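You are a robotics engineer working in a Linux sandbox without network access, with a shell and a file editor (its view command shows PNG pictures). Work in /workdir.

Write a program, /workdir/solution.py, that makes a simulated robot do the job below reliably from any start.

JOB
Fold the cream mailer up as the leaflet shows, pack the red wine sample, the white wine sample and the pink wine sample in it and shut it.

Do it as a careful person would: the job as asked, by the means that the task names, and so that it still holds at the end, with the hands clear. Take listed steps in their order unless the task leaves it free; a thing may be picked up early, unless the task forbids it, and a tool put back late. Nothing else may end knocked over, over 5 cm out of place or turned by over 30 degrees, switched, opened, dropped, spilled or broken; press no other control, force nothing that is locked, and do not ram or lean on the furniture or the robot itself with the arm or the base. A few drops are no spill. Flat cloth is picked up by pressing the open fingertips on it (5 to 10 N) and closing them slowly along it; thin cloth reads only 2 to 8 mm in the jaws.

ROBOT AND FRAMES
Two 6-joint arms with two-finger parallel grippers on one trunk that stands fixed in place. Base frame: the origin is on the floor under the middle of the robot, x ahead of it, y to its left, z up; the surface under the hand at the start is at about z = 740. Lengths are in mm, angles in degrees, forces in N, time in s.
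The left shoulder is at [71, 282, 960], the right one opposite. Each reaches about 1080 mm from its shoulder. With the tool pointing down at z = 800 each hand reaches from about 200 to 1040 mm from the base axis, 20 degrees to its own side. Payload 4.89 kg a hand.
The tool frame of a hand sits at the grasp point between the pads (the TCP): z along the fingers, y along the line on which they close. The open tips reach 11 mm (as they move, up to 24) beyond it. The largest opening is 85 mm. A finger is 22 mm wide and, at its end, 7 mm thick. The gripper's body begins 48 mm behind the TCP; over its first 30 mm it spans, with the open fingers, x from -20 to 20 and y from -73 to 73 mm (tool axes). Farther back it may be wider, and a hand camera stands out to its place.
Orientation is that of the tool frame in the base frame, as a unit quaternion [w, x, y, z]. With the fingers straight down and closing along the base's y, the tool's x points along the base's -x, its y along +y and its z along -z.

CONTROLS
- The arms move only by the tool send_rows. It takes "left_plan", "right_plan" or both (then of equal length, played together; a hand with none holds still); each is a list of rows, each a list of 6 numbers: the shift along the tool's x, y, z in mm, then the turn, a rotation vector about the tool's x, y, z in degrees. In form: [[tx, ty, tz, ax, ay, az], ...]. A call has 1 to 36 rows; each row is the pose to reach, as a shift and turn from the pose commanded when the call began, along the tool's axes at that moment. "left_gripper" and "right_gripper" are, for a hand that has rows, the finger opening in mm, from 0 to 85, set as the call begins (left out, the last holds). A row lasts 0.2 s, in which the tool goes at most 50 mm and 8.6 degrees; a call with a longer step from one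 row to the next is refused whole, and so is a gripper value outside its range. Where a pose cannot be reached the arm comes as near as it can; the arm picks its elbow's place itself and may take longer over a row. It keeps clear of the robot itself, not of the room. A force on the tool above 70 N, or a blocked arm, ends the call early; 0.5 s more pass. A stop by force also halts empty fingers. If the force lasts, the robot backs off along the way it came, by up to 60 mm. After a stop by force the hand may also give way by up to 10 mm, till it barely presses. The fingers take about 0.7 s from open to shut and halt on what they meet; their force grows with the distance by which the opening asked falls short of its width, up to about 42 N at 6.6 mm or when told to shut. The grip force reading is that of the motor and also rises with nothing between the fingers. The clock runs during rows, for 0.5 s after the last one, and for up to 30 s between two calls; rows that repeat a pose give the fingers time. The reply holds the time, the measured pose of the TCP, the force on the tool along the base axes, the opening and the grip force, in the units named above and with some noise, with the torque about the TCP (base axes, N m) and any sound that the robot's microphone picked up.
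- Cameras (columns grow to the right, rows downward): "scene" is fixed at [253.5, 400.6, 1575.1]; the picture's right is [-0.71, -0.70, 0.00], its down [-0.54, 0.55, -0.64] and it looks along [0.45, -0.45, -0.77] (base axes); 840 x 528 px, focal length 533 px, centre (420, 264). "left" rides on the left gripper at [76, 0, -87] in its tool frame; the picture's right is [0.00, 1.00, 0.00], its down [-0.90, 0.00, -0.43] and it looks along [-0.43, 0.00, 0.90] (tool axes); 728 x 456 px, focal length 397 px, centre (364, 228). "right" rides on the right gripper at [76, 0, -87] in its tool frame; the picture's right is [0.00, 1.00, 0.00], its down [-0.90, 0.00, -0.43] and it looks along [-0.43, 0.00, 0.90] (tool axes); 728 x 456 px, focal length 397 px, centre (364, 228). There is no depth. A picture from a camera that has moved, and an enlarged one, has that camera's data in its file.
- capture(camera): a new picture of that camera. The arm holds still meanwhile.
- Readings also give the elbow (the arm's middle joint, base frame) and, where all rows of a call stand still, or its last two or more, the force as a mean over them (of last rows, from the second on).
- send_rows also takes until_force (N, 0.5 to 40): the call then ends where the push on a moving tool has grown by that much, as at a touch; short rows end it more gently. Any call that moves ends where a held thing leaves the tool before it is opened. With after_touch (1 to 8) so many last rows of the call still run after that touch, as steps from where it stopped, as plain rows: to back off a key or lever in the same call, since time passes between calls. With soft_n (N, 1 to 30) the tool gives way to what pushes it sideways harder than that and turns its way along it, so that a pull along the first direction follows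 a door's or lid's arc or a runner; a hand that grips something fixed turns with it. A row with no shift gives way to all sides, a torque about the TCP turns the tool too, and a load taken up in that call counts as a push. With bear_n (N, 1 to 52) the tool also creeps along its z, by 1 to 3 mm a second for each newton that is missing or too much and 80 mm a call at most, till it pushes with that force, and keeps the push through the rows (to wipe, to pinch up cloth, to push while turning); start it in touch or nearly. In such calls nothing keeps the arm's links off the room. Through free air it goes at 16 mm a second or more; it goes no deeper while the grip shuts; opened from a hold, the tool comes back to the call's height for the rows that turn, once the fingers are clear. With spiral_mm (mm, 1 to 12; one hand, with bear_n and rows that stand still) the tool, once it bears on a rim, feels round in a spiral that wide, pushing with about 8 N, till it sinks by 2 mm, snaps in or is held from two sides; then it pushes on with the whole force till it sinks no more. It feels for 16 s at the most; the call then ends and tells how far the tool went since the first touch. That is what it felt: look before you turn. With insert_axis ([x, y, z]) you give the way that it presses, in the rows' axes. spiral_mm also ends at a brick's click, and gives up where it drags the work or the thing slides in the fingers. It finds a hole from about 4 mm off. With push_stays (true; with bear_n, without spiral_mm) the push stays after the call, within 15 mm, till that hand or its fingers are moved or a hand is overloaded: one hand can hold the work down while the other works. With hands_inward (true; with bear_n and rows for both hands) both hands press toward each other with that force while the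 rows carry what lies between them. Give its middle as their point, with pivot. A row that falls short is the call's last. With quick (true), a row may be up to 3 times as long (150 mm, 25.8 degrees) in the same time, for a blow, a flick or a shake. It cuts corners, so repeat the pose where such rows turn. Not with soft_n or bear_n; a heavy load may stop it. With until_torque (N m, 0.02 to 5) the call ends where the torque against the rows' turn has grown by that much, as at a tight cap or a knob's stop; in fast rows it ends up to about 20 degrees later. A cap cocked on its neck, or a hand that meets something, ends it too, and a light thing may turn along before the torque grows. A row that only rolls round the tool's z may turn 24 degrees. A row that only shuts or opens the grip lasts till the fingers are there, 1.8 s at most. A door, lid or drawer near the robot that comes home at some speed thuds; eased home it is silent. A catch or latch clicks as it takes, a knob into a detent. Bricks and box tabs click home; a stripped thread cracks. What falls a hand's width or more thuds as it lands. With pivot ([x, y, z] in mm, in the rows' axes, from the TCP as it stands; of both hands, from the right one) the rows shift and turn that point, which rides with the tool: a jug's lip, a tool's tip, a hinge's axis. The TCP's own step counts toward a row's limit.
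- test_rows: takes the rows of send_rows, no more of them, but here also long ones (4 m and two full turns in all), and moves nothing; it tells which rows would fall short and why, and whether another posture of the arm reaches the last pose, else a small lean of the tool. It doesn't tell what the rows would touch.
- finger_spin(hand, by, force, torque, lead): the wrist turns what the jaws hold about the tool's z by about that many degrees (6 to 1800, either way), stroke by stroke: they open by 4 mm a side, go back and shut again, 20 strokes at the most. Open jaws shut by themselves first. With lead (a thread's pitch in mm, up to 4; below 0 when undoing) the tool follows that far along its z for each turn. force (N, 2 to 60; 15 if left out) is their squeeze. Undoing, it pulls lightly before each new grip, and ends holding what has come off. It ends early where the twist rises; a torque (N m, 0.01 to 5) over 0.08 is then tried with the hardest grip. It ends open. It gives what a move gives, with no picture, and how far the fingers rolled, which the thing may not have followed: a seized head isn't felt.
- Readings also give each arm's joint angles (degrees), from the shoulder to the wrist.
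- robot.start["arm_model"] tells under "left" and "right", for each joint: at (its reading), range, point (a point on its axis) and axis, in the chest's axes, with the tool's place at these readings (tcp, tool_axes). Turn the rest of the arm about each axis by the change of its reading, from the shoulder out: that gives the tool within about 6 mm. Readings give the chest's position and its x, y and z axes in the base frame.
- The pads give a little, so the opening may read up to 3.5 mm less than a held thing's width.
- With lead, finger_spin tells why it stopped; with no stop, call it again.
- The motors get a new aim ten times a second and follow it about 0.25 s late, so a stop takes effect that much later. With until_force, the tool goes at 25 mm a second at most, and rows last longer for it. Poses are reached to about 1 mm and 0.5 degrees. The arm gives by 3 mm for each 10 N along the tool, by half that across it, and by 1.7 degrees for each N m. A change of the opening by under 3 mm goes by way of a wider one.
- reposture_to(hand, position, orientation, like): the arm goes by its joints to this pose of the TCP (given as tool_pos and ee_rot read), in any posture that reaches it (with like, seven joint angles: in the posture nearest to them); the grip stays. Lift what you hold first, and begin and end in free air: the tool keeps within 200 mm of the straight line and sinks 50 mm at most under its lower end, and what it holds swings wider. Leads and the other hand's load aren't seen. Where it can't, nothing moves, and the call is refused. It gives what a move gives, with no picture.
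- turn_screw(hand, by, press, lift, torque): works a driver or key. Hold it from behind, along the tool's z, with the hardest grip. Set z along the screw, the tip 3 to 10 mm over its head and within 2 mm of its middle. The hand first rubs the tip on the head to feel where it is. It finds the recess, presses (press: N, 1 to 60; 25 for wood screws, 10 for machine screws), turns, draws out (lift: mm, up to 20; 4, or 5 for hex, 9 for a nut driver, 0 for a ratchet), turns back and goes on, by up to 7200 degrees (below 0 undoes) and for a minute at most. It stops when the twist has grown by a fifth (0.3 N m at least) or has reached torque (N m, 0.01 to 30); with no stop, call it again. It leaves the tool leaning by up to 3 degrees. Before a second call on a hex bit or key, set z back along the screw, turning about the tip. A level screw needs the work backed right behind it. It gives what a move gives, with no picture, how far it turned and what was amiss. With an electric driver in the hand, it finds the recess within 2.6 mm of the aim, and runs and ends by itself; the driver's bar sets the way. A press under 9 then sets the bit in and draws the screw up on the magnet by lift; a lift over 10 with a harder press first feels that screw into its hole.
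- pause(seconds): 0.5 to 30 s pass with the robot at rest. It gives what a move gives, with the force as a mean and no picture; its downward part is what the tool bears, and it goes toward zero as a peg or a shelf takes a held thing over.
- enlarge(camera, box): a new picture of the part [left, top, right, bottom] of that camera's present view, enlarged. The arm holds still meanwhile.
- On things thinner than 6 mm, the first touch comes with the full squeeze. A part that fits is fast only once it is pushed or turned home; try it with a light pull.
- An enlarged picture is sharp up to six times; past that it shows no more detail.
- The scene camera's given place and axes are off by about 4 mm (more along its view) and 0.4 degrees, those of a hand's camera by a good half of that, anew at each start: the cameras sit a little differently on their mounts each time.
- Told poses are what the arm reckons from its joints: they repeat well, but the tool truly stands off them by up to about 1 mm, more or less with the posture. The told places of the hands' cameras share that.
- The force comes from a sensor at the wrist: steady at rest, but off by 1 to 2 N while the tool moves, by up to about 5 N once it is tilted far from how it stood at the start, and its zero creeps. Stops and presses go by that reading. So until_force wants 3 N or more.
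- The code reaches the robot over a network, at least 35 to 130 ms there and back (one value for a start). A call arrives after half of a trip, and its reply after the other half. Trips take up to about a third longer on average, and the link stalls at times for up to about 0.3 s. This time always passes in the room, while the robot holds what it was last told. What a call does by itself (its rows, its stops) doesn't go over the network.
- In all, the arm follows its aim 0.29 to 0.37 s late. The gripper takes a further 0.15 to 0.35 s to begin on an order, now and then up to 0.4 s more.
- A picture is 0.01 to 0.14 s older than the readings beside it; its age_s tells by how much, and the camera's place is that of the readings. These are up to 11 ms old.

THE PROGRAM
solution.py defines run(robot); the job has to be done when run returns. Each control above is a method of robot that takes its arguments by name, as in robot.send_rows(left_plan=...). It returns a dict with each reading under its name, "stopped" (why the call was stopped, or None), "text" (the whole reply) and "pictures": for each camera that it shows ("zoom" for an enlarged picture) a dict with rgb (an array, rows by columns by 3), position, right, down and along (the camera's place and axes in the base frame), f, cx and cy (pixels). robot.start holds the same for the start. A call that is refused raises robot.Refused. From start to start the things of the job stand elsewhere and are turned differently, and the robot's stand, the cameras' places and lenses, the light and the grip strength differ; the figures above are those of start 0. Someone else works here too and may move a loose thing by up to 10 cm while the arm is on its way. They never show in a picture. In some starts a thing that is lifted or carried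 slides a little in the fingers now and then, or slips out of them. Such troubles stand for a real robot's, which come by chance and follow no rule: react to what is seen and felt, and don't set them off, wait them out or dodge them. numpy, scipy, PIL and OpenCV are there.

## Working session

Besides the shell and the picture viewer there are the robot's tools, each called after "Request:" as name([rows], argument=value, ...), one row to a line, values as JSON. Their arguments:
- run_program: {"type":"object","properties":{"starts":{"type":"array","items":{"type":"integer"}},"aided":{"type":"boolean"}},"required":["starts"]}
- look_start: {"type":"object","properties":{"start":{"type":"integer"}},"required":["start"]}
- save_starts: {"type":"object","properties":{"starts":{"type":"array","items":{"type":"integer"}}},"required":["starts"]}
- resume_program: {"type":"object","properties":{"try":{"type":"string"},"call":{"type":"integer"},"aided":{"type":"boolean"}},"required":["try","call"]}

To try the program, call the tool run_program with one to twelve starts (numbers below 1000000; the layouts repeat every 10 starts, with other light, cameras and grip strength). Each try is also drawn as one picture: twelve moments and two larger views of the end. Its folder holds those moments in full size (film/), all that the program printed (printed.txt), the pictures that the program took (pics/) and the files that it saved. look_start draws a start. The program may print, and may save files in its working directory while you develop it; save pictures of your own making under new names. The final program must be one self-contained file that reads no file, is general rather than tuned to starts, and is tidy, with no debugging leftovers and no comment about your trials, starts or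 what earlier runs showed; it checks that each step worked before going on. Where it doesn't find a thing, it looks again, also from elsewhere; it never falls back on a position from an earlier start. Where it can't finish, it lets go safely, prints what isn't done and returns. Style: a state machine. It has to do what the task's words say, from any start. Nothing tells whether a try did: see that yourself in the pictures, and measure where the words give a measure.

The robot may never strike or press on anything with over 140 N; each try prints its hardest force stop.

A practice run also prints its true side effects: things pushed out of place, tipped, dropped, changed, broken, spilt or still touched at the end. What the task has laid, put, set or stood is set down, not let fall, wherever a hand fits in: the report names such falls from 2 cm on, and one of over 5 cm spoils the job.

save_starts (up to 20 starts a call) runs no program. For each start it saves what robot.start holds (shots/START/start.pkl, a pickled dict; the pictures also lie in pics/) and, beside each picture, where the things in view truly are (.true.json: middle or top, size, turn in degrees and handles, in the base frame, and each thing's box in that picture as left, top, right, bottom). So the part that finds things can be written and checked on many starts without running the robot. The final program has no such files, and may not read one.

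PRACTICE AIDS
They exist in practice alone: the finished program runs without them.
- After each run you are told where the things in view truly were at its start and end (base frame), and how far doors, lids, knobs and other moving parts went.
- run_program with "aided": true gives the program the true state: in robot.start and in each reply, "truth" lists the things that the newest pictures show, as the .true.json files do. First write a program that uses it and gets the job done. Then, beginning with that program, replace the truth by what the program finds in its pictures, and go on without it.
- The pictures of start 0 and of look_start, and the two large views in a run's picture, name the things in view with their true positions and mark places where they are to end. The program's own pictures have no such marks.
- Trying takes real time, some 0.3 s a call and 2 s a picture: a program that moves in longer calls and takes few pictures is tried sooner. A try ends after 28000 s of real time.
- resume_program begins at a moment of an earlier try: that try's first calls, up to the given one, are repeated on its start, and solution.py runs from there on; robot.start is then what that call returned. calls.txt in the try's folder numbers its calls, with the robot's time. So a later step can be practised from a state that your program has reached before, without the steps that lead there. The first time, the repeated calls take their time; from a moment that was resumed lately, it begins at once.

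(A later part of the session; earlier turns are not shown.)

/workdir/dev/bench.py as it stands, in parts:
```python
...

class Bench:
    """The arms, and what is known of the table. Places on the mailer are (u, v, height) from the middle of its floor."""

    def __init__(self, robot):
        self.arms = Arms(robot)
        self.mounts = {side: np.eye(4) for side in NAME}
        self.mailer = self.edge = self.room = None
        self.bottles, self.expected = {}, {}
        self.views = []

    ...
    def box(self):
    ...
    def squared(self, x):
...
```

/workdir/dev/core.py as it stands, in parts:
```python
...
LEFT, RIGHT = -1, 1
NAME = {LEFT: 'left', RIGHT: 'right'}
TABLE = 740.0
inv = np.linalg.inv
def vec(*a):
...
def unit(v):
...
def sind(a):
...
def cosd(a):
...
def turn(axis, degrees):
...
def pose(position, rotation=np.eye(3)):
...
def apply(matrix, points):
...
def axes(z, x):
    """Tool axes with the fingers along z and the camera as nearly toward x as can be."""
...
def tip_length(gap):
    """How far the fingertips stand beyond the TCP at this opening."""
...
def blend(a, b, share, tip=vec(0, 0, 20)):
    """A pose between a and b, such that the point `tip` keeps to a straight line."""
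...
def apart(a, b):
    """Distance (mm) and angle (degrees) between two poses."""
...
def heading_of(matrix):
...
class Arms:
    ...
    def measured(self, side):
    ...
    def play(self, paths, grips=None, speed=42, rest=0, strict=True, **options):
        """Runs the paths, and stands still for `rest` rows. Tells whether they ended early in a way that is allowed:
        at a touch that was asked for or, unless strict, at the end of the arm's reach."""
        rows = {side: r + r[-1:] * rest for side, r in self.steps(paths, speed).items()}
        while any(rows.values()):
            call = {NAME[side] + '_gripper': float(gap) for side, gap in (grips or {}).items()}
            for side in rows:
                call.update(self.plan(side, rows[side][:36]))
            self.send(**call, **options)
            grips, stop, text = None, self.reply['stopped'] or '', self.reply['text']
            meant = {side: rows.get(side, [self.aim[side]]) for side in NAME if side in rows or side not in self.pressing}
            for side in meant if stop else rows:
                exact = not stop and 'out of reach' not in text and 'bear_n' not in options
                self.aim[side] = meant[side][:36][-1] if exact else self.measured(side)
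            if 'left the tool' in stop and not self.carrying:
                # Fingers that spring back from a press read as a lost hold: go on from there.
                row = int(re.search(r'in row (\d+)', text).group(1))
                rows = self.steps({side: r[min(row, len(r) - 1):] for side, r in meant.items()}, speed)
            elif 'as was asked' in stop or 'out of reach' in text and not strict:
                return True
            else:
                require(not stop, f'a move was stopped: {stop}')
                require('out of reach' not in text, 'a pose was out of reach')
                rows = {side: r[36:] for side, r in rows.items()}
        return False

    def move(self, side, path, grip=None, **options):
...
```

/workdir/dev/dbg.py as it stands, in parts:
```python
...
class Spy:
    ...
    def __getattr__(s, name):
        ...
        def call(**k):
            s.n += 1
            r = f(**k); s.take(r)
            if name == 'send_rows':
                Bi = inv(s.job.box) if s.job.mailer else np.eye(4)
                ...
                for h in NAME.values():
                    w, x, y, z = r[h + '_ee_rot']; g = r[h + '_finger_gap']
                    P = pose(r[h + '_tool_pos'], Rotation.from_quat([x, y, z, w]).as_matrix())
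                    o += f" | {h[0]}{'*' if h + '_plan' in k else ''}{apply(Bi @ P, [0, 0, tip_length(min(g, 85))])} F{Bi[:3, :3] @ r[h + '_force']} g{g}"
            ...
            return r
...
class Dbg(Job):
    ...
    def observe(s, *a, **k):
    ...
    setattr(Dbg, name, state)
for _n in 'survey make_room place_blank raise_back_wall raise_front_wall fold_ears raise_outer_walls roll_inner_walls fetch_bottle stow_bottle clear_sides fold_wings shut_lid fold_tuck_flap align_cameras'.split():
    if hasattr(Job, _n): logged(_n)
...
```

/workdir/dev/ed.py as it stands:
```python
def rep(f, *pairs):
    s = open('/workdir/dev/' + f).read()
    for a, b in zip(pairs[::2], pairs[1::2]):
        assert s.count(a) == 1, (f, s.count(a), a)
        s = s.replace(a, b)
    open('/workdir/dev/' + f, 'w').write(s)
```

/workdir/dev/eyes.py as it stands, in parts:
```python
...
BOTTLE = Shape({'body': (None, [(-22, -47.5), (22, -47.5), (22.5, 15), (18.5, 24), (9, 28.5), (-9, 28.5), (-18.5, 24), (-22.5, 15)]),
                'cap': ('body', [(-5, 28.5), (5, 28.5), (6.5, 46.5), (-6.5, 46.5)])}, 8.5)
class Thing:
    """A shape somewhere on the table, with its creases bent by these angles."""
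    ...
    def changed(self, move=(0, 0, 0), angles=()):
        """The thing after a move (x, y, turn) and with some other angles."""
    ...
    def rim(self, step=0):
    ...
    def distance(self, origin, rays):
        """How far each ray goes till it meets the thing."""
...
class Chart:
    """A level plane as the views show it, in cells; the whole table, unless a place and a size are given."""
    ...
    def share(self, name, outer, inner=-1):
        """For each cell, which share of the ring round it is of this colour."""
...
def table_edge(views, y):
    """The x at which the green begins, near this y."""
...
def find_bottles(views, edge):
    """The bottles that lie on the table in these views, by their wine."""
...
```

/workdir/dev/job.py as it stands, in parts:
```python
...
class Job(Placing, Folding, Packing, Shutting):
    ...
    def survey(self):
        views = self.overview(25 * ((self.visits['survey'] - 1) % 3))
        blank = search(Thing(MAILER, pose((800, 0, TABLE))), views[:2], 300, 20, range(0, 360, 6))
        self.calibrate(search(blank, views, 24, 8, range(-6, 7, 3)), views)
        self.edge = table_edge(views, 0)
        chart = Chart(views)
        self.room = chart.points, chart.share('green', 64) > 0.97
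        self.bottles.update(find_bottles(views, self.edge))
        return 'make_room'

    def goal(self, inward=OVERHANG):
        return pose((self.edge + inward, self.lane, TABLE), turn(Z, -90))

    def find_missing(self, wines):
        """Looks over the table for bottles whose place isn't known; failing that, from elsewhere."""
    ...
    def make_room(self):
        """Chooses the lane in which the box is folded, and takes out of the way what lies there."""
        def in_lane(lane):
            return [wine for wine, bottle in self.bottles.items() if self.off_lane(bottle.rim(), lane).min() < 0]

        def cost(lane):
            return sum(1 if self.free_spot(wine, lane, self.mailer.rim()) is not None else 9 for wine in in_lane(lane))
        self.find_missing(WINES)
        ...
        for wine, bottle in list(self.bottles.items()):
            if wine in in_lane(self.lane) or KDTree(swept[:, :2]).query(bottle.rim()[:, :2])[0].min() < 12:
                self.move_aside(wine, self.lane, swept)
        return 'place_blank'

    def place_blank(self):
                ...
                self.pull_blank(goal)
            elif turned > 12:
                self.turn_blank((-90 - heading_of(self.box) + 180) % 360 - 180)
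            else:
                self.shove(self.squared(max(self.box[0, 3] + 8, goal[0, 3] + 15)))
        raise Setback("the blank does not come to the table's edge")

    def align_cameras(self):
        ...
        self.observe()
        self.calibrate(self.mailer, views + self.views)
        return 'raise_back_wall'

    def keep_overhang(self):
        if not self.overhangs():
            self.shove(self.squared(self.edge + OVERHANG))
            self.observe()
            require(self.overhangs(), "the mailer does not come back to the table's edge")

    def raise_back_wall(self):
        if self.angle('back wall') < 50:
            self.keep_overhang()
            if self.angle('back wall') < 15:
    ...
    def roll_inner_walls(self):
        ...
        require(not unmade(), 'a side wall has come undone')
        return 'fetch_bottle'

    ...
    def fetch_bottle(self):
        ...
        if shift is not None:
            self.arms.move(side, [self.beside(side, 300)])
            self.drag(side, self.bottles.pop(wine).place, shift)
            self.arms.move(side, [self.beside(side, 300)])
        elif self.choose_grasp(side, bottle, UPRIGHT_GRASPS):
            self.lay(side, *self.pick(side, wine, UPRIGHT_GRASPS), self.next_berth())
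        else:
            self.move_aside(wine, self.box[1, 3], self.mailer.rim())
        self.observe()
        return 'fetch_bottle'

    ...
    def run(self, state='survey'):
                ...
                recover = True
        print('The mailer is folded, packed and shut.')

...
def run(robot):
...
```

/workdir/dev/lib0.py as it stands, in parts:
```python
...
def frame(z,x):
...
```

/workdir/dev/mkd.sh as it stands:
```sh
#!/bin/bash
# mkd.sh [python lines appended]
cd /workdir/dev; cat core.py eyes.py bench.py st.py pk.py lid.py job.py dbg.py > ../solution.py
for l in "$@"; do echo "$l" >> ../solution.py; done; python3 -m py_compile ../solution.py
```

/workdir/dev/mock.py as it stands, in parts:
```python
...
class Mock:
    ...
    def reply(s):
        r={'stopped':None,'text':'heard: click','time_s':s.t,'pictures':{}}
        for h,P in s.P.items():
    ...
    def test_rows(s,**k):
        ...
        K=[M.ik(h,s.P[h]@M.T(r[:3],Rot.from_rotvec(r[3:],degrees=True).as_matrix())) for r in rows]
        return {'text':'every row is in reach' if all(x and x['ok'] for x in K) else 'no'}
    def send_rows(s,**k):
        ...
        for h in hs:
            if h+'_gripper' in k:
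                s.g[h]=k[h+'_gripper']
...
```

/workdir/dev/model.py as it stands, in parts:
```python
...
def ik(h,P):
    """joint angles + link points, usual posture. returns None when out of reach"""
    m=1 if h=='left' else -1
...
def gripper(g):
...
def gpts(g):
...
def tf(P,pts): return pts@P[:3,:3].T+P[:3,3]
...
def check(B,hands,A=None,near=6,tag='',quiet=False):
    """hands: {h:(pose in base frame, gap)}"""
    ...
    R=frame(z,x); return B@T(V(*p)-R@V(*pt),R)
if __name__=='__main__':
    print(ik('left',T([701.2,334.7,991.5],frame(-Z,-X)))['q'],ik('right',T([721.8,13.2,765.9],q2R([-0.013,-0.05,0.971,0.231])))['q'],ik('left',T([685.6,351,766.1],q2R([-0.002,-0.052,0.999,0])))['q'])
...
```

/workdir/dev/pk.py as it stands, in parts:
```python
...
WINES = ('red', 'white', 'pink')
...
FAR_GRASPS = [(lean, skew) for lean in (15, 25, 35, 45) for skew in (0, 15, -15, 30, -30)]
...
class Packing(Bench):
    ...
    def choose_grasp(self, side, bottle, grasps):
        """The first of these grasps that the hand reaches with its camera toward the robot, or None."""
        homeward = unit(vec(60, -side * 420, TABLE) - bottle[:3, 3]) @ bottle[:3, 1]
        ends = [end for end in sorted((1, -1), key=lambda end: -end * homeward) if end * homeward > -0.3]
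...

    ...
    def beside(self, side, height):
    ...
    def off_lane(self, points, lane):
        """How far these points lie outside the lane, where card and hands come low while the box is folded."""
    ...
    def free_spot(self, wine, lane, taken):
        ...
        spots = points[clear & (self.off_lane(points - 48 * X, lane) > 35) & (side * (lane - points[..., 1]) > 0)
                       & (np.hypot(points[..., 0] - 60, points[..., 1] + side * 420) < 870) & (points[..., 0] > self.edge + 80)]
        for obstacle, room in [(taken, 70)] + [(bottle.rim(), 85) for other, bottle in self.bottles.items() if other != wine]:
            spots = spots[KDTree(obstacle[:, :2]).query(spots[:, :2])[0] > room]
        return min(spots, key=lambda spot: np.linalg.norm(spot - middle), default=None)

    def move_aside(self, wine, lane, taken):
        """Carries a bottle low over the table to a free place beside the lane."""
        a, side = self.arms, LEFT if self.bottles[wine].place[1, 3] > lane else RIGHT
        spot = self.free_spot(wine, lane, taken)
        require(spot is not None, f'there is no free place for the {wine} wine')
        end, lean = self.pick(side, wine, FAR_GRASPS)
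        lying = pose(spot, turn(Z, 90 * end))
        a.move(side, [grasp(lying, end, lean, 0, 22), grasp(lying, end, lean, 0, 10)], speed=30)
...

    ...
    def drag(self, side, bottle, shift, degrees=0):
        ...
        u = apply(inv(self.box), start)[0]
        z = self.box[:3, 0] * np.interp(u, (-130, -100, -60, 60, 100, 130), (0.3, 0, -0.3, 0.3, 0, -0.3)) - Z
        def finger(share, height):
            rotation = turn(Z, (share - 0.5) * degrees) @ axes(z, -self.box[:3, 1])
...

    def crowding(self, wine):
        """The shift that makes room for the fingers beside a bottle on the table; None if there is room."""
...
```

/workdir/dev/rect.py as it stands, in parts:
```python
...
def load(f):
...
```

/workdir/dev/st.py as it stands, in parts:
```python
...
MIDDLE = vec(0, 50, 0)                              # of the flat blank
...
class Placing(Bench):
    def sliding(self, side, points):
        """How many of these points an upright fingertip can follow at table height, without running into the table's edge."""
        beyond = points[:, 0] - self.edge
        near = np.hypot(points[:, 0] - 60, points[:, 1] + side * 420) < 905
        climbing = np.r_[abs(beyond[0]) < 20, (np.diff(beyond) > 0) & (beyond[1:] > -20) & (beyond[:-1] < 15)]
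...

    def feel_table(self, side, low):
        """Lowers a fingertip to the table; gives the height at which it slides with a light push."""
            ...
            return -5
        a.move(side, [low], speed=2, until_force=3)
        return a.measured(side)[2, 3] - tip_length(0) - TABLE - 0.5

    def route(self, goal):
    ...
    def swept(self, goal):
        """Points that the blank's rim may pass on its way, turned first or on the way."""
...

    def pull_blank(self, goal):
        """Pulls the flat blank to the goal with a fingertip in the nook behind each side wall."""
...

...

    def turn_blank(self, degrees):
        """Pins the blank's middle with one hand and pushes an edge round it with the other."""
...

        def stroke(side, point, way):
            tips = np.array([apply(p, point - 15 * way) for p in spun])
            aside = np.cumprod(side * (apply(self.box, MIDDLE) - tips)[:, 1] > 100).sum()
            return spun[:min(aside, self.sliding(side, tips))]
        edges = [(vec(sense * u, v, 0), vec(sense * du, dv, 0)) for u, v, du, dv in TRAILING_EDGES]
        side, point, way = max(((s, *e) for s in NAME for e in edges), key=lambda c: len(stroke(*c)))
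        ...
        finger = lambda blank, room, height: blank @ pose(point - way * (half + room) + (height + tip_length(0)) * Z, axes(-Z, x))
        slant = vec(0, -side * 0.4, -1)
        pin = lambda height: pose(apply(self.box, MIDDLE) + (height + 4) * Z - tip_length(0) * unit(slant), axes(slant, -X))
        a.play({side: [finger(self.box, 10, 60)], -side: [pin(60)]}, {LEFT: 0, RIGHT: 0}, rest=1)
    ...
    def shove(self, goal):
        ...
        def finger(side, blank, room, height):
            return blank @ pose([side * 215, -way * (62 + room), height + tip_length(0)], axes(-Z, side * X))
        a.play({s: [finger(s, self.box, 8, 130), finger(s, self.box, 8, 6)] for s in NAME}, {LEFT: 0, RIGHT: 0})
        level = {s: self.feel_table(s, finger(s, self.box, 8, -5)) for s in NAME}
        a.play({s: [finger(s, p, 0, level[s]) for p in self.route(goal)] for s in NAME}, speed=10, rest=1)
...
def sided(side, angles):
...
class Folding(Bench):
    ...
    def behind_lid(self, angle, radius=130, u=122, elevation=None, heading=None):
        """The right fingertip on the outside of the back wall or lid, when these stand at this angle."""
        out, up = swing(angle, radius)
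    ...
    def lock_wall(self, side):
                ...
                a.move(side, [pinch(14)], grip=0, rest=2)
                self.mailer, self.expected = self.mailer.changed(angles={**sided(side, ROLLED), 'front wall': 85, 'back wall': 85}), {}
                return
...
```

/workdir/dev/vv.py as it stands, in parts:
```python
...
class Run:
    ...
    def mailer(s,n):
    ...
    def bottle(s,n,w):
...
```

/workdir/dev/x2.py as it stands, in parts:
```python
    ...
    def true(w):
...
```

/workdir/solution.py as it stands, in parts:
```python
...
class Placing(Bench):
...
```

```bash
cd /workdir/dev; nproc; ./mk.sh core.py eyes.py bench.py st.py pk.py lid.py job.py; cp ../solution.py old/solution_v67.py; mkdir -p /tmp/m; cp ../solution.py /tmp/m/solution.py; cp old/solution_v63.py ../solution.py; python3 - <<'EOF'
import sys,json,numpy as np
sys.path.insert(0,'/tmp/m')
import solution as S
from scipy.spatial import KDTree
for k in range(10):
    T={t['name']:t for c in('left','right','scene') for t in json.load(open(f'/workdir/shots/{k}/pics/000_{c}.true.json'))['things']}
    place=lambda t:S.pose((t['centre'][0],t['centre'][1],740),S.turn(S.Z,t['yaw']))
    m=S.Thing(S.MAILER,place(T['cream mailer'])); R=m.rim()
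    B={w:S.Thing(S.BOTTLE,place(T[w+' wine sample'])) for w in('red','white','pink')}
    print(k,'mid',S.apply(m.place,S.MIDDLE).round()[:2],'rim',R.min(0).round()[:2],R.max(0).round()[:2],[round(KDTree(R[:,:2]).query(b.rim()[:,:2])[0].min()) for b in B.values()], [n for n in T if not n.startswith('cream') and 'wine' not in n])
EOF
grep -h "survey edge" ../runs/0[5-6]*/trace.txt | awk '{print $4}' | sort | uniq -c; sed -i 's#^sys.path.insert(0,./workdir.); #sys.path.insert(0,"/tmp/m"); #' mock.py; time python3 mock.py 5 | tail -30
```

```text
2
0 mid [ 800. -106.] rim [ 596. -331.] [1056.  153.] [153, 100, 76] []
1 mid [ 786. -153.] rim [ 611. -392.] [1035.   88.] [72, 150, 41] []
2 mid [801. 210.] rim [593. -49.] [1055.  427.] [25, 78, 117] []
3 mid [764.  88.] rim [ 581. -160.] [1017.  326.] [53, 58, 49] []
4 mid [804.  47.] rim [ 573. -171.] [1041.  295.] [49, 43, 94] []
5 mid [822. -71.] rim [ 583. -287.] [1051.  178.] [129, 251, 115] []
6 mid [793. 100.] rim [ 566. -150.] [1034.  315.] [98, 63, 218] []
7 mid [788.   1.] rim [ 591. -256.] [1045.  232.] [19, 171, 46] []
8 mid [771.   4.] rim [ 569. -254.] [1028.  230.] [64, 69, 111] []
9 mid [795.  83.] rim [ 551. -171.] [1015.  295.] [81, 215, 76] []
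      1 603.5
      1 604.5
      2 605.5
      3 606.5
      1 607.5
      1 655.5
clear_sides: the bottle was not felt under the fingers
clear_sides: the bottle was not felt under the fingers
clear_sides: the bottle was not felt under the fingers
  #275 t=515 back_box right 3rows D=776 q5=37 q6=26 dq=2 gg=93 aa=145 tab=23 arm=75 q3=40 r-bw@2=2 <<<<
  #283 t=534 back_box right 3rows D=776 q5=37 q6=26 dq=2 gg=131 aa=162 tab=23 arm=75 q3=40 r-bw@2=2 <<<<
shut_lid: something keeps the lid from shutting
  #293 t=554 withdraw right 4rows D=825 q5=44 q6=43 dq=11 gg=274 aa=280 tab=75 arm=127 q3=26  <<<< UNREACH3
  #294 t=556 withdraw right 7rows D=821 q5=46 q6=44 dq=6 gg=217 aa=254 tab=128 arm=180 q3=11  <<<< UNREACH0 UNREACH1
  #298 t=566 back_box right 3rows D=776 q5=37 q6=26 dq=2 gg=100 aa=140 tab=23 arm=75 q3=40 r-bw@2=2 <<<<
shut_lid: something keeps the lid from shutting
  #305 t=577 withdraw right 4rows D=825 q5=44 q6=43 dq=11 gg=274 aa=280 tab=75 arm=127 q3=26  <<<< UNREACH3
  #306 t=579 withdraw right 7rows D=821 q5=46 q6=44 dq=6 gg=217 aa=254 tab=128 arm=180 q3=11  <<<< UNREACH0 UNREACH1
  #310 t=589 back_box right 3rows D=776 q5=37 q6=26 dq=2 gg=100 aa=140 tab=23 arm=75 q3=40 r-bw@2=2 <<<<
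shut_lid: something keeps the lid from shutting
  #317 t=600 withdraw right 4rows D=825 q5=44 q6=43 dq=11 gg=274 aa=280 tab=75 arm=127 q3=26  <<<< UNREACH3
  #318 t=602 withdraw right 7rows D=821 q5=46 q6=44 dq=6 gg=217 aa=254 tab=128 arm=180 q3=11  <<<< UNREACH0 UNREACH1
  #322 t=612 back_box right 3rows D=776 q5=37 q6=26 dq=2 gg=100 aa=140 tab=23 arm=75 q3=40 r-bw@2=2 <<<<
shut_lid: something keeps the lid from shutting
  #329 t=623 withdraw right 4rows D=825 q5=44 q6=43 dq=11 gg=274 aa=280 tab=75 arm=127 q3=26  <<<< UNREACH3
  #330 t=625 withdraw right 7rows D=821 q5=46 q6=44 dq=6 gg=217 aa=254 tab=128 arm=180 q3=11  <<<< UNREACH0 UNREACH1
  #334 t=634 back_box right 3rows D=776 q5=37 q6=26 dq=2 gg=100 aa=140 tab=23 arm=75 q3=40 r-bw@2=2 <<<<
shut_lid: something keeps the lid from shutting
  #341 t=646 withdraw right 4rows D=825 q5=44 q6=43 dq=11 gg=274 aa=280 tab=75 arm=127 q3=26  <<<< UNREACH3
  #342 t=648 withdraw right 7rows D=821 q5=46 q6=44 dq=6 gg=217 aa=254 tab=128 arm=180 q3=11  <<<< UNREACH0 UNREACH1
  #346 t=657 back_box right 3rows D=776 q5=37 q6=26 dq=2 gg=100 aa=140 tab=23 arm=75 q3=40 r-bw@2=2 <<<<
shut_lid: something keeps the lid from shutting
Not done: shut lid, and the steps after it.
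  #353 t=668 withdraw right 4rows D=825 q5=44 q6=43 dq=11 gg=274 aa=280 tab=75 arm=127 q3=26  <<<< UNREACH3
  #354 t=670 withdraw right 7rows D=821 q5=46 q6=44 dq=6 gg=217 aa=254 tab=128 arm=180 q3=11  <<<< UNREACH0 UNREACH1
layout 5 lane -10 time 670 calls 354
real	1m28.855s
user	1m28.557s
sys	0m0.476s
```

```bash
cd /workdir/dev; cat > mock2.py <<'EOF'
"""planning and reach on random layouts: mock2.py first last"""
import sys, os, io, contextlib, numpy as np, traceback
sys.path.insert(0,'/workdir/dev'); sys.path.insert(0,'/tmp/m'); os.chdir('/tmp')
import model as M, solution as S
from scipy.spatial.transform import Rotation as Rot
from scipy.spatial import KDTree
class Mock:
    class Refused(Exception): pass
    def __init__(s):
        s.P={'left':M.T([700,330,990],M.frame(-M.Z,-M.X)),'right':M.T([590,-250,1040],M.frame(-M.Z,-M.X))}; s.g={'left':85,'right':85}
        s.start=s.reply(); s.notes=[]
    def reply(s,text='heard: click',stop=None):
        r={'stopped':stop,'text':text,'pictures':{}}
        for h,P in s.P.items():
            x,y,z,w=Rot.from_matrix(P[:3,:3]).as_quat()
            r.update({h+'_tool_pos':P[:3,3],h+'_ee_rot':[w,x,y,z],h+'_force':[0,0,6],h+'_finger_gap':s.g[h]})
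        return r
    def test_rows(s,**k):
        (h,rows),=k.items(); h=h[:-5]
        K=[M.ik(h,s.P[h]@M.T(r[:3],Rot.from_rotvec(r[3:],degrees=True).as_matrix())) for r in rows]
        return {'text':'every row is in reach' if all(x and x['ok'] for x in K) else 'no'}
    def send_rows(s,**k):
        P0=dict(s.P); hs=[h for h in P0 if h+'_plan' in k]; N=len(k[hs[0]+'_plan']); text='heard: click'
        who=[fr.name for fr in traceback.extract_stack() if fr.name not in ('call','send','play','move','send_rows')][-1]
        for h in hs:
            if h+'_gripper' in k:
                s.g[h]=k[h+'_gripper'] or {'pick':46}.get(who,0)
        near=999; gg=999
        for i in range(N):
            for h in hs:
                r=k[h+'_plan'][i]; s.P[h]=P=P0[h]@M.T(r[:3],Rot.from_rotvec(r[3:],degrees=True).as_matrix())
                if who!='overview':
                    K=M.ik(h,P)
                    if not K['ok'] or abs(K['q'][5])>175: text='out of reach'
                if who in('turn_blank','pull_blank','feel_table','shove') and P[2,3]<800:
                    G=M.tf(P,M.gpts(s.g[h])[0][::7]); G=G[G[:,2]<760]
                    for b in s.job.bottles.values():
                        if len(G): near=min(near,KDTree(b.rim()[:,:2]).query(G[:,:2])[0].min())
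                if who in('move_aside','lay') and s.job.arms.carrying and P[2,3]<800:
                    own=S.apply(P@s.job.held,S.BOTTLE.rim)
                    if own[:,2].min()<758:
                        for b in s.job.bottles.values(): near=min(near,KDTree(b.rim()[:,:2]).query(own[:,:2])[0].min()+3)
            if len(hs)==2 and who=='turn_blank' and i==N-1: gg=M.check(s.job.box,{h:(s.P[h],s.g[h]) for h in s.P},None,quiet=True)['gg']
        if near<5: s.notes.append(f'{who} near bottle {near:.0f}')
        if gg<10: s.notes.append(f'{who} hands {gg:.0f}')
        if text!='heard: click': s.notes.append(f'{who} unreachable')
        if 'bear_n' in k or 'until_force' in k:
            for h in hs:
                z=M.tf(s.P[h],np.vstack(M.gripper(s.g[h])))[:,2].min()
                if z<760 and who in('press','feel_table'): s.P[h]=M.T([0,0,(743 if 'bear_n' in k else 740)-z])@s.P[h]
        return s.reply(text,'as was asked' if who=='drag' and 'until_force' in k else None)
def layout(seed):
    g=np.random.default_rng(seed); edge=606 if g.random()<.8 else g.uniform(590,660)
    yaw=g.uniform(-135,-45) if g.random()<.5 else g.uniform(-180,180)
    mid=(edge+g.uniform(155,205),g.uniform(-170,220),740)
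    m=S.Thing(S.MAILER,S.pose(mid,S.turn(S.Z,yaw))@S.pose(-S.MIDDLE)); R=m.rim(); B={}
    for w,(x0,x1,y0,y1) in dict(red=(60,330,170,520),white=(55,450,200,560),pink=(70,380,-490,-100)).items():
        for _ in range(2000):
            b=S.Thing(S.BOTTLE,S.pose((edge+g.uniform(x0,x1),g.uniform(y0,y1),740),S.turn(S.Z,g.uniform(0,360))))
            top=b.rim()+50*S.Z
            if np.isinf(m.distance(b.place[:3,3]+5000*S.Z,top-b.place[:3,3]-5000*S.Z)).all() and min(KDTree(o[:,:2]).query(top[:,:2])[0].min()-d for o,d in [(R,18)]+[(c.rim(),40) for c in B.values()])>0 and not (top[:,0].max()>1060 and abs(top[:,1]).min()<230): break
        B[w]=b
    return edge,m,B
class J(S.Job):
    def view(s,side): return None
    def confirm(s,*a): pass
    def calibrate(s,*a): pass
    def slid(s,*a): return 0
    def survey(s):
        s.edge,s.mailer,s.bottles=layout(seed); s.inside={}; s.acts=[]; s.lost={}
        P=S.Chart([]).points; s.room=P,(P[...,0]>s.edge+64)&(P[...,0]<1000)&(P[...,1]>-440)&(P[...,1]<590)
        for t in [s.mailer,*s.bottles.values()]: s.room[1][:]&=(KDTree(t.rim()[:,:2]).query(P[...,:2])[0]>60) if t is s.mailer else (KDTree(t.rim()[:,:2]).query(P[...,:2])[0]>45)
        return 'make_room'
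    def sight(s,side,w): return s.bottles[w].place
    def pick(s,side,w,grasps):
        b=s.bottles[w].place; out=super().pick(side,w,grasps); s.held=S.inv(s.arms.aim[side])@S.pose(22*S.Z)@b; return out
    def locate(s,views,expected,turned): return s.mailer.changed(angles=expected)
    def align_cameras(s):
        s.mailer=S.Thing(S.MAILER,s.goal(np.clip(730-s.edge,60,85)),{**S.sided(1,S.ROLLED),**S.sided(-1,S.ROLLED),'front wall':88,'back wall':88}); s.observe(); return 'fetch_bottle'
    def clear_sides(s): return None
    def drag(s,side,b,shift,degrees=0):
        super().drag(side,b,shift,degrees); s.acts.append('drag'); s.bottles[S.WINES[len(s.berths)]]=S.Thing(S.BOTTLE,S.pose(shift)@b)
    def lay(s,side,end,lean,way):
        super().lay(side,end,lean,way); s.inside[S.WINES[len(s.berths)]]=S.Thing(S.BOTTLE,s.box@S.pose((63*way,4,3)))
    def move_aside(s,w,*a): s.acts.append(w); super().move_aside(w,*a)
    def sweep(s,before):
        R=np.vstack([S.Thing(S.MAILER,S.blend(before,s.box,t,S.MIDDLE)).rim() for t in np.linspace(0,1,25)])
        d=min(KDTree(R[:,:2]).query(b.rim()[:,:2])[0].min() for b in s.bottles.values())
        if d<4: r.notes.append('blank meets bottle')
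        s.far=max(s.far,R[:,0].max()-s.edge)
    far=0
    def turn_blank(s,d): b=s.box; super().turn_blank(d); s.acts.append(f't{S.apart(b,s.box)[1]:.0f}'); s.sweep(b)
    def pull_blank(s,g): b=s.box; super().pull_blank(g); s.acts.append('pull'); s.sweep(b)
    def shove(s,g): b=s.box; super().shove(g); s.acts.append('shove'); s.sweep(b)
S.bottles_in=lambda *a:job.inside; S.support=lambda *a:100; S.find_bottles=lambda *a:dict(job.bottles)
if __name__=='__main__':
  for seed in (range(int(sys.argv[1]),int(sys.argv[2])) if sys.argv[1]!='l' else map(int,sys.argv[2:])):
    r=Mock(); job=r.job=J(r); out=io.StringIO()
    with contextlib.redirect_stdout(out): job.run()
    e,m,B=layout(seed); lines=out.getvalue().split('\n')[:-1]
    ok=len(lines)==1 and not r.notes
    print(seed,'ok ' if ok else 'XX ' if 'Not done' in out.getvalue() else '?? ',f'e{e:.0f} y{m.place[1,3]:.0f} yaw{S.heading_of(m.place):.0f} far{job.far:.0f}',' '.join(job.acts[:12]),*([] if ok else [sorted(set(lines)-{'The mailer is folded, packed and shut.'}),sorted(set(r.notes))]),flush=True)
EOF
export OMP_NUM_THREADS=1 OPENBLAS_NUM_THREADS=1; time (python3 mock2.py 0 25 > /tmp/a.txt 2>&1 & python3 mock2.py 25 50 > /tmp/b.txt 2>&1; wait); cat /tmp/a.txt /tmp/b.txt | cut -c1-330
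```

```text
0 ok  e606 y180 yaw-131 far412 t41 pull
1 ok  e606 y-18 yaw-128 far459 pink t38 pull
2 ok  e606 y40 yaw-62 far411 pink pull
3 ok  e606 y-156 yaw-63 far441 t27 pull
4 ok  e626 y21 yaw-151 far442 t61 pull white
5 ok  e647 y-32 yaw-77 far414 pull pink
6 ok  e606 y225 yaw-102 far429 pink pull
7 ok  e606 y-45 yaw99 far425 white t83 t68 pull
8 ok  e606 y148 yaw-65 far451 pink t25 pull
9 ok  e610 y196 yaw100 far450 t83 t63 t24 pull
10 ok  e605 y-87 yaw-126 far437 t36 pull
11 ok  e606 y-120 yaw-81 far411 pull
12 ok  e606 y-15 yaw-112 far419 pull white
13 ok  e650 y196 yaw-86 far410 pink pull white
14 ok  e615 y76 yaw130 far446 t78 t62 pull white
15 ok  e606 y25 yaw-56 far414 pink t34 pull
16 ok  e606 y102 yaw-127 far429 t37 pull
17 ok  e601 y-53 yaw-47 far422 white pink t43 pull
18 ok  e606 y199 yaw-79 far415 pink pull
19 ok  e606 y-56 yaw-81 far413 white pink pull
20 ok  e606 y18 yaw-124 far438 pink t34 pull
21 ok  e606 y63 yaw76 far419 pink t79 t71 pull
22 ok  e606 y39 yaw-127 far444 pink t37 pull
23 ok  e606 y119 yaw-134 far417 t44 pull
24 ok  e606 y44 yaw-83 far434 pink pull
25 ok  e606 y-148 yaw-116 far430 white pink t26 pull
26 ok  e606 y179 yaw-129 far447 white pink t39 pull
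27 ok  e606 y221 yaw-124 far428 pink t34 pull
28 ok  e652 y7 yaw-168 far414 t74 pull
29 ok  e606 y-169 yaw7 far425 red t62 t35 pull
30 ok  e606 y165 yaw-127 far441 white t37 pull
31 XX  e595 y-204 yaw-10 far0 red pink pink pink pink pink pink ['Not done: make room, and the steps after it.', 'make_room: there is no free place for the pink wine'] []
32 ok  e606 y62 yaw-44 far428 pink t46 pull
33 ok  e606 y102 yaw147 far427 t64 t60 pull
34 ok  e606 y21 yaw-93 far438 pull
35 ok  e606 y-164 yaw-51 far459 t39 pull
36 ok  e606 y67 yaw-55 far432 red pink t35 pull white
37 ok  e606 y-0 yaw-155 far447 white t65 pull
38 ok  e606 y177 yaw-70 far443 red pink t20 pull
39 ok  e606 y89 yaw-131 far427 t41 pull
40 ok  e606 y146 yaw159 far417 red pink t51 t59 pull
41 ok  e644 y-58 yaw-61 far454 t29 pull white
42 ok  e606 y-160 yaw-58 far446 t32 pull
43 ok  e606 y93 yaw-133 far453 white t43 pull
44 ok  e606 y-99 yaw-98 far458 red pull
45 ok  e606 y33 yaw95 far455 t88 t80 pull white
46 ok  e595 y-146 yaw-79 far457 pull
47 ok  e606 y158 yaw-13 far417 red t77 pull
48 ok  e606 y35 yaw5 far444 red pink t71 pull
49 ok  e606 y47 yaw-39 far443 pink t51 pull white
real	0m14.637s
user	0m27.743s
sys	0m0.356s
```

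```bash
cd /workdir/dev; export OMP_NUM_THREADS=1 OPENBLAS_NUM_THREADS=1; time (python3 mock2.py 0 300 > /tmp/a.txt 2>&1 & python3 mock2.py 300 600 > /tmp/b.txt 2>&1; wait); cat /tmp/a.txt /tmp/b.txt | awk '{print $2}' | sort | uniq -c; cat /tmp/a.txt /tmp/b.txt | grep -v ' ok ' | cut -c1-260
```

```text
      1 ??
     25 XX
    574 ok
31 XX  e595 y-204 yaw-10 far0 red pink pink pink pink pink pink ['Not done: make room, and the steps after it.', 'make_room: there is no free place for the pink wine'] []
55 XX  e651 y144 yaw-114 far436 t24 pull white white white white white white white white white white ['Not done: fetch bottle, and the steps after it.', 'fetch_bottle: the white wine is out of reach'] []
70 ??  e606 y97 yaw-64 far460 red t26 pull [] ['feel_table near bottle 1', 'turn_blank near bottle 1']
82 XX  e650 y162 yaw-47 far583 red t43 shove shove shove shove shove shove shove shove shove shove ['Not done: place blank, and the steps after it.', 'place_blank: a pose was out of reach', "place_blank: the blank does not come to the table's edge"] ['shove un
115 XX  e606 y-218 yaw16 far0 pink pink pink pink pink pink ['Not done: make room, and the steps after it.', 'make_room: there is no free place for the pink wine'] []
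158 XX  e645 y173 yaw34 far451 red t62 ['Not done: place blank, and the steps after it.', 'place_blank: a pose was out of reach'] ['observe unreachable', 'turn_blank unreachable', 'withdraw unreachable']
179 XX  e656 y-80 yaw-134 far448 t44 pull white white white white white white white white white white ['Not done: fetch bottle, and the steps after it.', 'fetch_bottle: the white wine is out of reach'] []
194 XX  e651 y204 yaw-92 far578 pink shove shove shove shove shove shove shove shove shove shove shove ['Not done: place blank, and the steps after it.', 'place_blank: a pose was out of reach', "place_blank: the blank does not come to the table's edge"] ['blan
204 XX  e606 y-203 yaw43 far0 red pink pink pink pink pink pink ['Not done: make room, and the steps after it.', 'make_room: there is no free place for the pink wine'] []
216 XX  e641 y201 yaw-81 far589 shove shove shove shove shove shove shove shove shove shove shove shove ['Not done: place blank, and the steps after it.', 'place_blank: a pose was out of reach', "place_blank: the blank does not come to the table's edge"] ['sho
249 XX  e659 y233 yaw-166 far442 red pink t40 ['Not done: place blank, and the steps after it.', 'place_blank: a pose was out of reach'] ['observe unreachable', 'turn_blank unreachable', 'withdraw unreachable']
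273 XX  e606 y182 yaw58 far458 red t60 ['Not done: place blank, and the steps after it.', 'place_blank: a pose was out of reach'] ['observe unreachable', 'turn_blank unreachable', 'withdraw unreachable']
287 XX  e640 y182 yaw-71 far594 t19 shove shove shove shove shove shove shove shove shove shove shove ['Not done: place blank, and the steps after it.', 'place_blank: a pose was out of reach', "place_blank: the blank does not come to the table's edge"] ['blank
305 XX  e606 y-187 yaw-20 far0 pink pink pink pink pink pink ['Not done: make room, and the steps after it.', 'make_room: there is no free place for the pink wine'] []
306 XX  e606 y234 yaw-122 far0 white ['Not done: place blank, and the steps after it.', 'place_blank: a pose was out of reach'] ['observe unreachable', 'turn_blank unreachable', 'withdraw unreachable']
315 XX  e606 y195 yaw-65 far0  ['Not done: place blank, and the steps after it.', 'place_blank: a pose was out of reach'] ['observe unreachable', 'turn_blank unreachable', 'withdraw unreachable']
367 XX  e606 y213 yaw88 far0 red red red red red red ['Not done: make room, and the steps after it.', 'make_room: there is no free place for the red wine'] []
379 XX  e606 y-120 yaw-135 far0 red pink pink pink pink pink pink ['Not done: make room, and the steps after it.', 'make_room: there is no free place for the pink wine'] []
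389 XX  e606 y-186 yaw-29 far0 red pink pink pink pink pink pink ['Not done: make room, and the steps after it.', 'make_room: there is no free place for the pink wine'] []
417 XX  e620 y-174 yaw-37 far0 pink pink pink pink pink pink ['Not done: make room, and the steps after it.', 'make_room: there is no free place for the pink wine'] []
438 XX  e638 y204 yaw126 far0  ['Not done: place blank, and the steps after it.', 'place_blank: a pose was out of reach'] ['observe unreachable', 'turn_blank unreachable', 'withdraw unreachable']
482 XX  e606 y-181 yaw-66 far0 red pink pink pink pink pink pink ['Not done: make room, and the steps after it.', 'make_room: there is no free place for the pink wine'] []
486 XX  e659 y193 yaw-66 far568 t24 shove shove shove shove shove shove shove shove shove shove shove ['Not done: place blank, and the steps after it.', 'place_blank: a pose was out of reach', "place_blank: the blank does not come to the table's edge"] ['shove
496 XX  e613 y-172 yaw-46 far0 pink pink pink pink pink pink ['Not done: make room, and the steps after it.', 'make_room: there is no free place for the pink wine'] []
501 XX  e635 y213 yaw-85 far590 pink shove shove shove shove shove shove shove shove shove shove shove ['Not done: place blank, and the steps after it.', 'place_blank: a pose was out of reach', "place_blank: the blank does not come to the table's edge"] ['blan
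559 XX  e643 y114 yaw36 far464 pink t67 ['Not done: place blank, and the steps after it.', 'place_blank: a pose was out of reach'] ['turn_blank unreachable', 'withdraw unreachable']
real	2m43.398s
user	5m20.587s
sys	0m0.748s
```

```bash
cd /workdir/dev; mkdir -p old/v67; cp core.py eyes.py bench.py st.py pk.py lid.py job.py old/v67/; grep -n "def shove\|def turn_blank\|def free_spot\|def make_room" *.py | grep -v old; python3 - <<'EOF'
import sys; sys.argv=['x']
import mock2 as K, numpy as np
S,M=K.S,K.M
for seed in (55,179,31,115,204,305,367,379,389,417,482,496):
    e,m,B=K.layout(seed); print(seed,round(e),S.apply(m.place,S.MIDDLE)[:2].round(),{w:(*b.place[:2,3].round().astype(int).tolist(),round(S.heading_of(b.place))) for w,b in B.items()})
# reach of a leaning finger: the largest distance from (60,-420)
for lean in (0,10,20,30,40):
  o=[]
  for az in (0,25,45):
    d=S.vec(S.cosd(az),S.sind(az),0)
    z=d*S.sind(lean)-S.Z*S.cosd(lean)
    o.append(max(r for r in range(800,1200,5) if M.ik('right',S.pose(S.vec(60,-420,740)+r*d-24*z,S.axes(z,-S.X)))['ok'] and M.ik('right',S.pose(S.vec(60,-420,870)+r*d-24*z,S.axes(z,-S.X)))['ok']))
  print(lean,o)
EOF
```

```text
job.py:35:    def make_room(self):
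mock2.py:92:    def turn_blank(s,d): b=s.box; super().turn_blank(d); s.acts.append(f't{S.apart(b,s.box)[1]:.0f}'); s.sweep(b)
mock2.py:94:    def shove(s,g): b=s.box; super().shove(g); s.acts.append('shove'); s.sweep(b)
pk.py:85:    def free_spot(self, wine, lane, taken):
st.py:55:    def turn_blank(self, degrees):
st.py:91:    def shove(self, goal):
55 651 [831. 124.] {'red': (901, 501, 24), 'white': (1090, 412, -177), 'pink': (1025, -346, 155)}
179 656 [ 848. -115.] {'red': (802, 477, 141), 'white': (1088, 356, 2), 'pink': (913, -487, -72)}
31 595 [ 784. -155.] {'red': (669, 232, -8), 'white': (769, 413, -6), 'pink': (697, -379, 109)}
115 606 [ 802. -170.] {'red': (698, 389, 148), 'white': (831, 442, -134), 'pink': (955, -392, -173)}
204 606 [ 772. -166.] {'red': (720, 191, 98), 'white': (1045, 475, 154), 'pink': (692, -447, 74)}
305 606 [ 788. -140.] {'red': (833, 497, -174), 'white': (699, 477, -132), 'pink': (769, -385, 4)}
367 606 [789. 215.] {'red': (703, 489, -75), 'white': (802, 542, 56), 'pink': (944, -112, -130)}
379 606 [ 781. -155.] {'red': (696, 180, -119), 'white': (1030, 489, -15), 'pink': (746, -426, -168)}
389 606 [ 794. -142.] {'red': (931, 174, -81), 'white': (873, 488, -16), 'pink': (897, -411, -14)}
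417 620 [ 806. -135.] {'red': (945, 448, 59), 'white': (847, 351, -110), 'pink': (796, -421, -138)}
482 606 [ 804. -161.] {'red': (887, 255, -178), 'white': (761, 492, -55), 'pink': (679, -396, 74)}
496 613 [ 808. -137.] {'red': (820, 386, -29), 'white': (1005, 238, -142), 'pink': (739, -384, -135)}
0 [905, 905, 905]
10 [955, 955, 955]
20 [1000, 1000, 1000]
30 [1040, 1040, 1040]
40 [1070, 1070, 1070]
```

```bash
cd /workdir/dev; python3 - <<'EOF'
from ed import rep
rep('bench.py', '''class Bench:
''', '''def from_base(side, points):
    """The level way from an arm's base to these points."""
    return (points - vec(60, -side * 420, 0)) * (1, 1, 0)


def outreach(side, point):
    """How the fingers have to lean out, per unit of depth, to get to this point of the table; nought where it is near."""
    way = from_base(side, point)
    return unit(way) * np.interp(np.linalg.norm(way), (880, 1060), (0, 0.85))


class Bench:
''')
rep('st.py',
'''near = np.hypot(points[:, 0] - 60, points[:, 1] + side * 420) < 905''', '''near = np.linalg.norm(from_base(side, points), axis=1) < 905''',
'''        return a.measured(side)[2, 3] - tip_length(0) - TABLE - 0.5
''', '''        return apply(a.measured(side), tip_length(0) * Z)[2] - TABLE - 0.5
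''',
'''        slant = vec(0, -side * 0.4, -1)
''', '''        ahead, aside, _ = outreach(-side, apply(self.box, MIDDLE))
        slant = vec(ahead, -side * max(0.4, abs(aside)), -1)
''',
'''            aside = np.cumprod(side * (apply(self.box, MIDDLE) - tips)[:, 1] > 100).sum()
            return spun[:min(aside, self.sliding(side, tips))]
''', '''            clear_of_pin = np.cumprod(side * (apply(self.box, MIDDLE) - tips)[:, 1] > 100).sum()
            return spun[:min(clear_of_pin, self.sliding(side, tips))]
''',
'''            return blank @ pose([side * 215, -way * (62 + room), height + tip_length(0)], axes(-Z, side * X))
        a.play({s: [finger(s, self.box, 8, 130), finger(s, self.box, 8, 6)] for s in NAME}, {LEFT: 0, RIGHT: 0})
''', '''            tip = vec(side * 215, -way * (62 + room), height)
            z = unit(outreach(side, apply(self.box, (side * 215, -way * 70, 0))) - Z)
            return pose(apply(blank, tip) - tip_length(0) * z, axes(z, side * blank[:3, 0]))
        a.play({s: [finger(s, self.box, 8, 130), finger(s, self.box, 8, 9)] for s in NAME}, {LEFT: 0, RIGHT: 0})
''')
rep('pk.py',
'''homeward = unit(vec(60, -side * 420, TABLE) - bottle[:3, 3]) @ bottle[:3, 1]''', '''homeward = -unit(from_base(side, bottle[:3, 3])) @ bottle[:3, 1]''',
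'''& (np.hypot(points[..., 0] - 60, points[..., 1] + side * 420) < 870) &''', '''& (np.linalg.norm(from_base(side, points), axis=-1) < 870) &''',
'''        for obstacle, room in [(taken, 70)] + [(bottle.rim(), 85) for other, bottle in self.bottles.items() if other != wine]:
''', '''        others = [(bottle.rim(), 85) for other, bottle in self.bottles.items() if other != wine]
        for obstacle, room in [(taken - 25 * X, 45), (taken + 25 * X, 45)] + others:
''',
'''    def free_spot(self''', '''    def in_lane(self, lane):
        return [wine for wine, bottle in self.bottles.items() if self.off_lane(bottle.rim(), lane).min() < 0]

    def free_spot(self''',
'''(0.3, 0, -0.3, 0.3, 0, -0.3)) - Z
        def finger''', '''(0.3, 0, -0.3, 0.3, 0, -0.3)) + outreach(side, start) - Z

        def finger''',
'''    def crowding(self''', '''    def slide_over_table(self, side, wine, shift):
        self.arms.move(side, [self.beside(side, 300)])
        self.drag(side, self.bottles.pop(wine).place, shift)
        self.arms.move(side, [self.beside(side, 300)])

    def crowding(self''')
rep('job.py',
'''        self.edge = table_edge(views, 0)
        chart = Chart(views)
        self.room = chart.points, chart.share('green', 64) > 0.97
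        self.bottles.update(find_bottles(views, self.edge))
        return 'make_room'
''', '''        self.edge = table_edge(views, 0)
        self.note_table(views)
        return 'make_room'

    def note_table(self, views):
        """Notes where the table is bare and where the bottles lie."""
        chart = Chart(views)
        self.room = chart.points, chart.share('green', 64) > 0.97
        self.bottles.update(find_bottles(views, self.edge))
''',
'''and takes out of the way what lies there."""
        def in_lane(lane):
            return [wine for wine, bottle in self.bottles.items() if self.off_lane(bottle.rim(), lane).min() < 0]

''', '''and takes bottles out of the way where there is a place for them."""
''',
'''is not None else 9 for wine in in_lane(lane))''', '''is not None else 9 for wine in self.in_lane(lane))''',
'''            if wine in in_lane(self.lane) or KDTree(swept[:, :2]).query(bottle.rim()[:, :2])[0].min() < 12:
''', '''            in_the_way = wine in self.in_lane(self.lane) or KDTree(swept[:, :2]).query(bottle.rim()[:, :2])[0].min() < 12
            if in_the_way and self.free_spot(wine, self.lane, swept) is not None:
''',
'''            elif turned > 12:
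                self.turn_blank((-90 - heading_of(self.box) + 180) % 360 - 180)
''', '''            elif turned > 12:
                self.turn_blank((-90 - heading_of(self.box) + 180) % 360 - 180)
            elif self.box[0, 3] > goal[0, 3] + 75:
                self.shove(self.squared(self.box[0, 3] - 55))
''',
'''        self.calibrate(self.mailer, views + self.views)
        return 'raise_back_wall'
''', '''        self.calibrate(self.mailer, views + self.views)
        self.note_table(views)
        return 'clear_lane'

    def clear_lane(self):
        """Takes away bottles for which there was no place before, or which have been moved into the lane since."""
        self.find_missing(WINES)
        for wine in self.in_lane(self.lane):
            self.move_aside(wine, self.lane, self.mailer.rim())
        self.observe()
        return 'raise_back_wall'
''',
'''            self.arms.move(side, [self.beside(side, 300)])
            self.drag(side, self.bottles.pop(wine).place, shift)
            self.arms.move(side, [self.beside(side, 300)])
''', '''            self.slide_over_table(side, wine, shift)
''',
'''        else:
            self.move_aside(wine, self.box[1, 3], self.mailer.rim())
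''', '''        elif self.choose_grasp(side, bottle, FAR_GRASPS):
            self.move_aside(wine, self.box[1, 3], self.mailer.rim())
        else:
            self.slide_over_table(side, wine, -70 * unit(from_base(side, bottle[:3, 3])))
''')
rep('dbg.py', "fold_tuck_flap align_cameras'", "fold_tuck_flap align_cameras clear_lane'")
rep('mock2.py', '''    def align_cameras(s):
''', '''    def align_cameras(s):
        P=s.room[0]; s.room=P,(P[...,0]>s.edge+64)&(P[...,0]<1000)&(P[...,1]>-440)&(P[...,1]<590)
        for t in [s.mailer,*s.bottles.values()]: s.room[1][:]&=KDTree(t.rim()[:,:2]).query(P[...,:2])[0]>(60 if t is s.mailer else 45)
        s.acts.append('|'); return 'clear_lane'
    def raise_back_wall(s):
        s.acts.append('|')
''')
EOF
cat core.py eyes.py bench.py st.py pk.py lid.py job.py > /tmp/m/solution.py
export OMP_NUM_THREADS=1 OPENBLAS_NUM_THREADS=1; time (python3 mock2.py 0 300 > /tmp/a.txt 2>&1 & python3 mock2.py 300 600 > /tmp/b.txt 2>&1; wait); cat /tmp/a.txt /tmp/b.txt | awk '{print $2}' | sort | uniq -c; cat /tmp/a.txt /tmp/b.txt | grep -v ' ok ' | cut -c1-260
```

```text
      2 ??
    598 ok
70 ??  e606 y97 yaw-64 far460 red t26 pull | | [] ['feel_table near bottle 1', 'turn_blank near bottle 1']
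115 ??  e606 y-218 yaw16 far453 t63 t43 pull | | [] ['blank meets bottle', 'turn_blank near bottle 1']
real	3m17.384s
user	6m31.701s
sys	0m0.880s
```

```bash
cd /workdir/dev; python3 - <<'EOF'
from ed import rep
rep('job.py',
'''            self.move_aside(wine, self.lane, self.mailer.rim())
        self.observe()
        return 'raise_back_wall'
''', '''            self.move_aside(wine, self.lane, self.mailer.rim())
            self.observe()
        return 'raise_back_wall'
''',
'''            self.slide_over_table(side, wine, shift)
''', '''            self.slide_over_table(side, self.bottles.pop(wine).place, shift)
''',
'''        elif self.choose_grasp(side, bottle, FAR_GRASPS):
            self.move_aside(wine, self.box[1, 3], self.mailer.rim())
        else:
            self.slide_over_table(side, wine, -70 * unit(from_base(side, bottle[:3, 3])))
''', '''        else:
            self.move_aside(wine, self.box[1, 3], self.mailer.rim())
''')
rep('pk.py',
'''    def slide_over_table(self, side, wine, shift):
        self.arms.move(side, [self.beside(side, 300)])
        self.drag(side, self.bottles.pop(wine).place, shift)
''', '''    def slide_over_table(self, side, bottle, shift):
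        self.arms.move(side, [self.beside(side, 300)])
        self.drag(side, bottle, shift)
''',
'''to a free place beside the lane."""
        a, side = self.arms, LEFT if self.bottles[wine].place[1, 3] > lane else RIGHT
''', '''to a free place beside the lane. One too far off to grasp is drawn nearer first."""
        a, bottle = self.arms, self.bottles[wine].place
        side = LEFT if bottle[1, 3] > lane else RIGHT
''',
'''        end, lean = self.pick(side, wine, FAR_GRASPS)
''', '''        if not self.choose_grasp(side, bottle, FAR_GRASPS):
            nearer = -70 * unit(from_base(side, bottle[:3, 3]))
            self.slide_over_table(side, bottle, nearer)
            self.bottles[wine] = Thing(BOTTLE, pose(nearer) @ bottle)
        end, lean = self.pick(side, wine, FAR_GRASPS)
''')
EOF
cat > force1.py <<'EOF'
STOP_AT = 'raise_back_wall'
_out = outreach
def outreach(side, point):
    if side == LEFT and point[0] > 1000: return _out(side, point)
    return _out(side, point + 70 * unit(from_base(side, point)))
_can = Placing.can_pull
Dbg.can_pull = lambda s, goal: _can(s, goal) and s.box[0, 3] < goal[0, 3] + 76
_choose = Packing.choose_grasp
Dbg.choose_grasp = lambda s, side, b, g: None if b[0, 3] > 1070 else _choose(s, side, b, g)
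_in = Packing.in_lane
Dbg.in_lane = lambda s, lane: sorted(set(_in(s, lane)) | {w for w, b in s.bottles.items() if s.visits['clear_lane'] and b.place[0, 3] > 1070})
_free = Packing.free_spot
Dbg.free_spot = lambda s, w, *a: None if w == 'pink' and not s.visits['clear_lane'] else _free(s, w, *a)
EOF
./mkd.sh; cat force1.py >> ../solution.py
```

```text
(no output)
```

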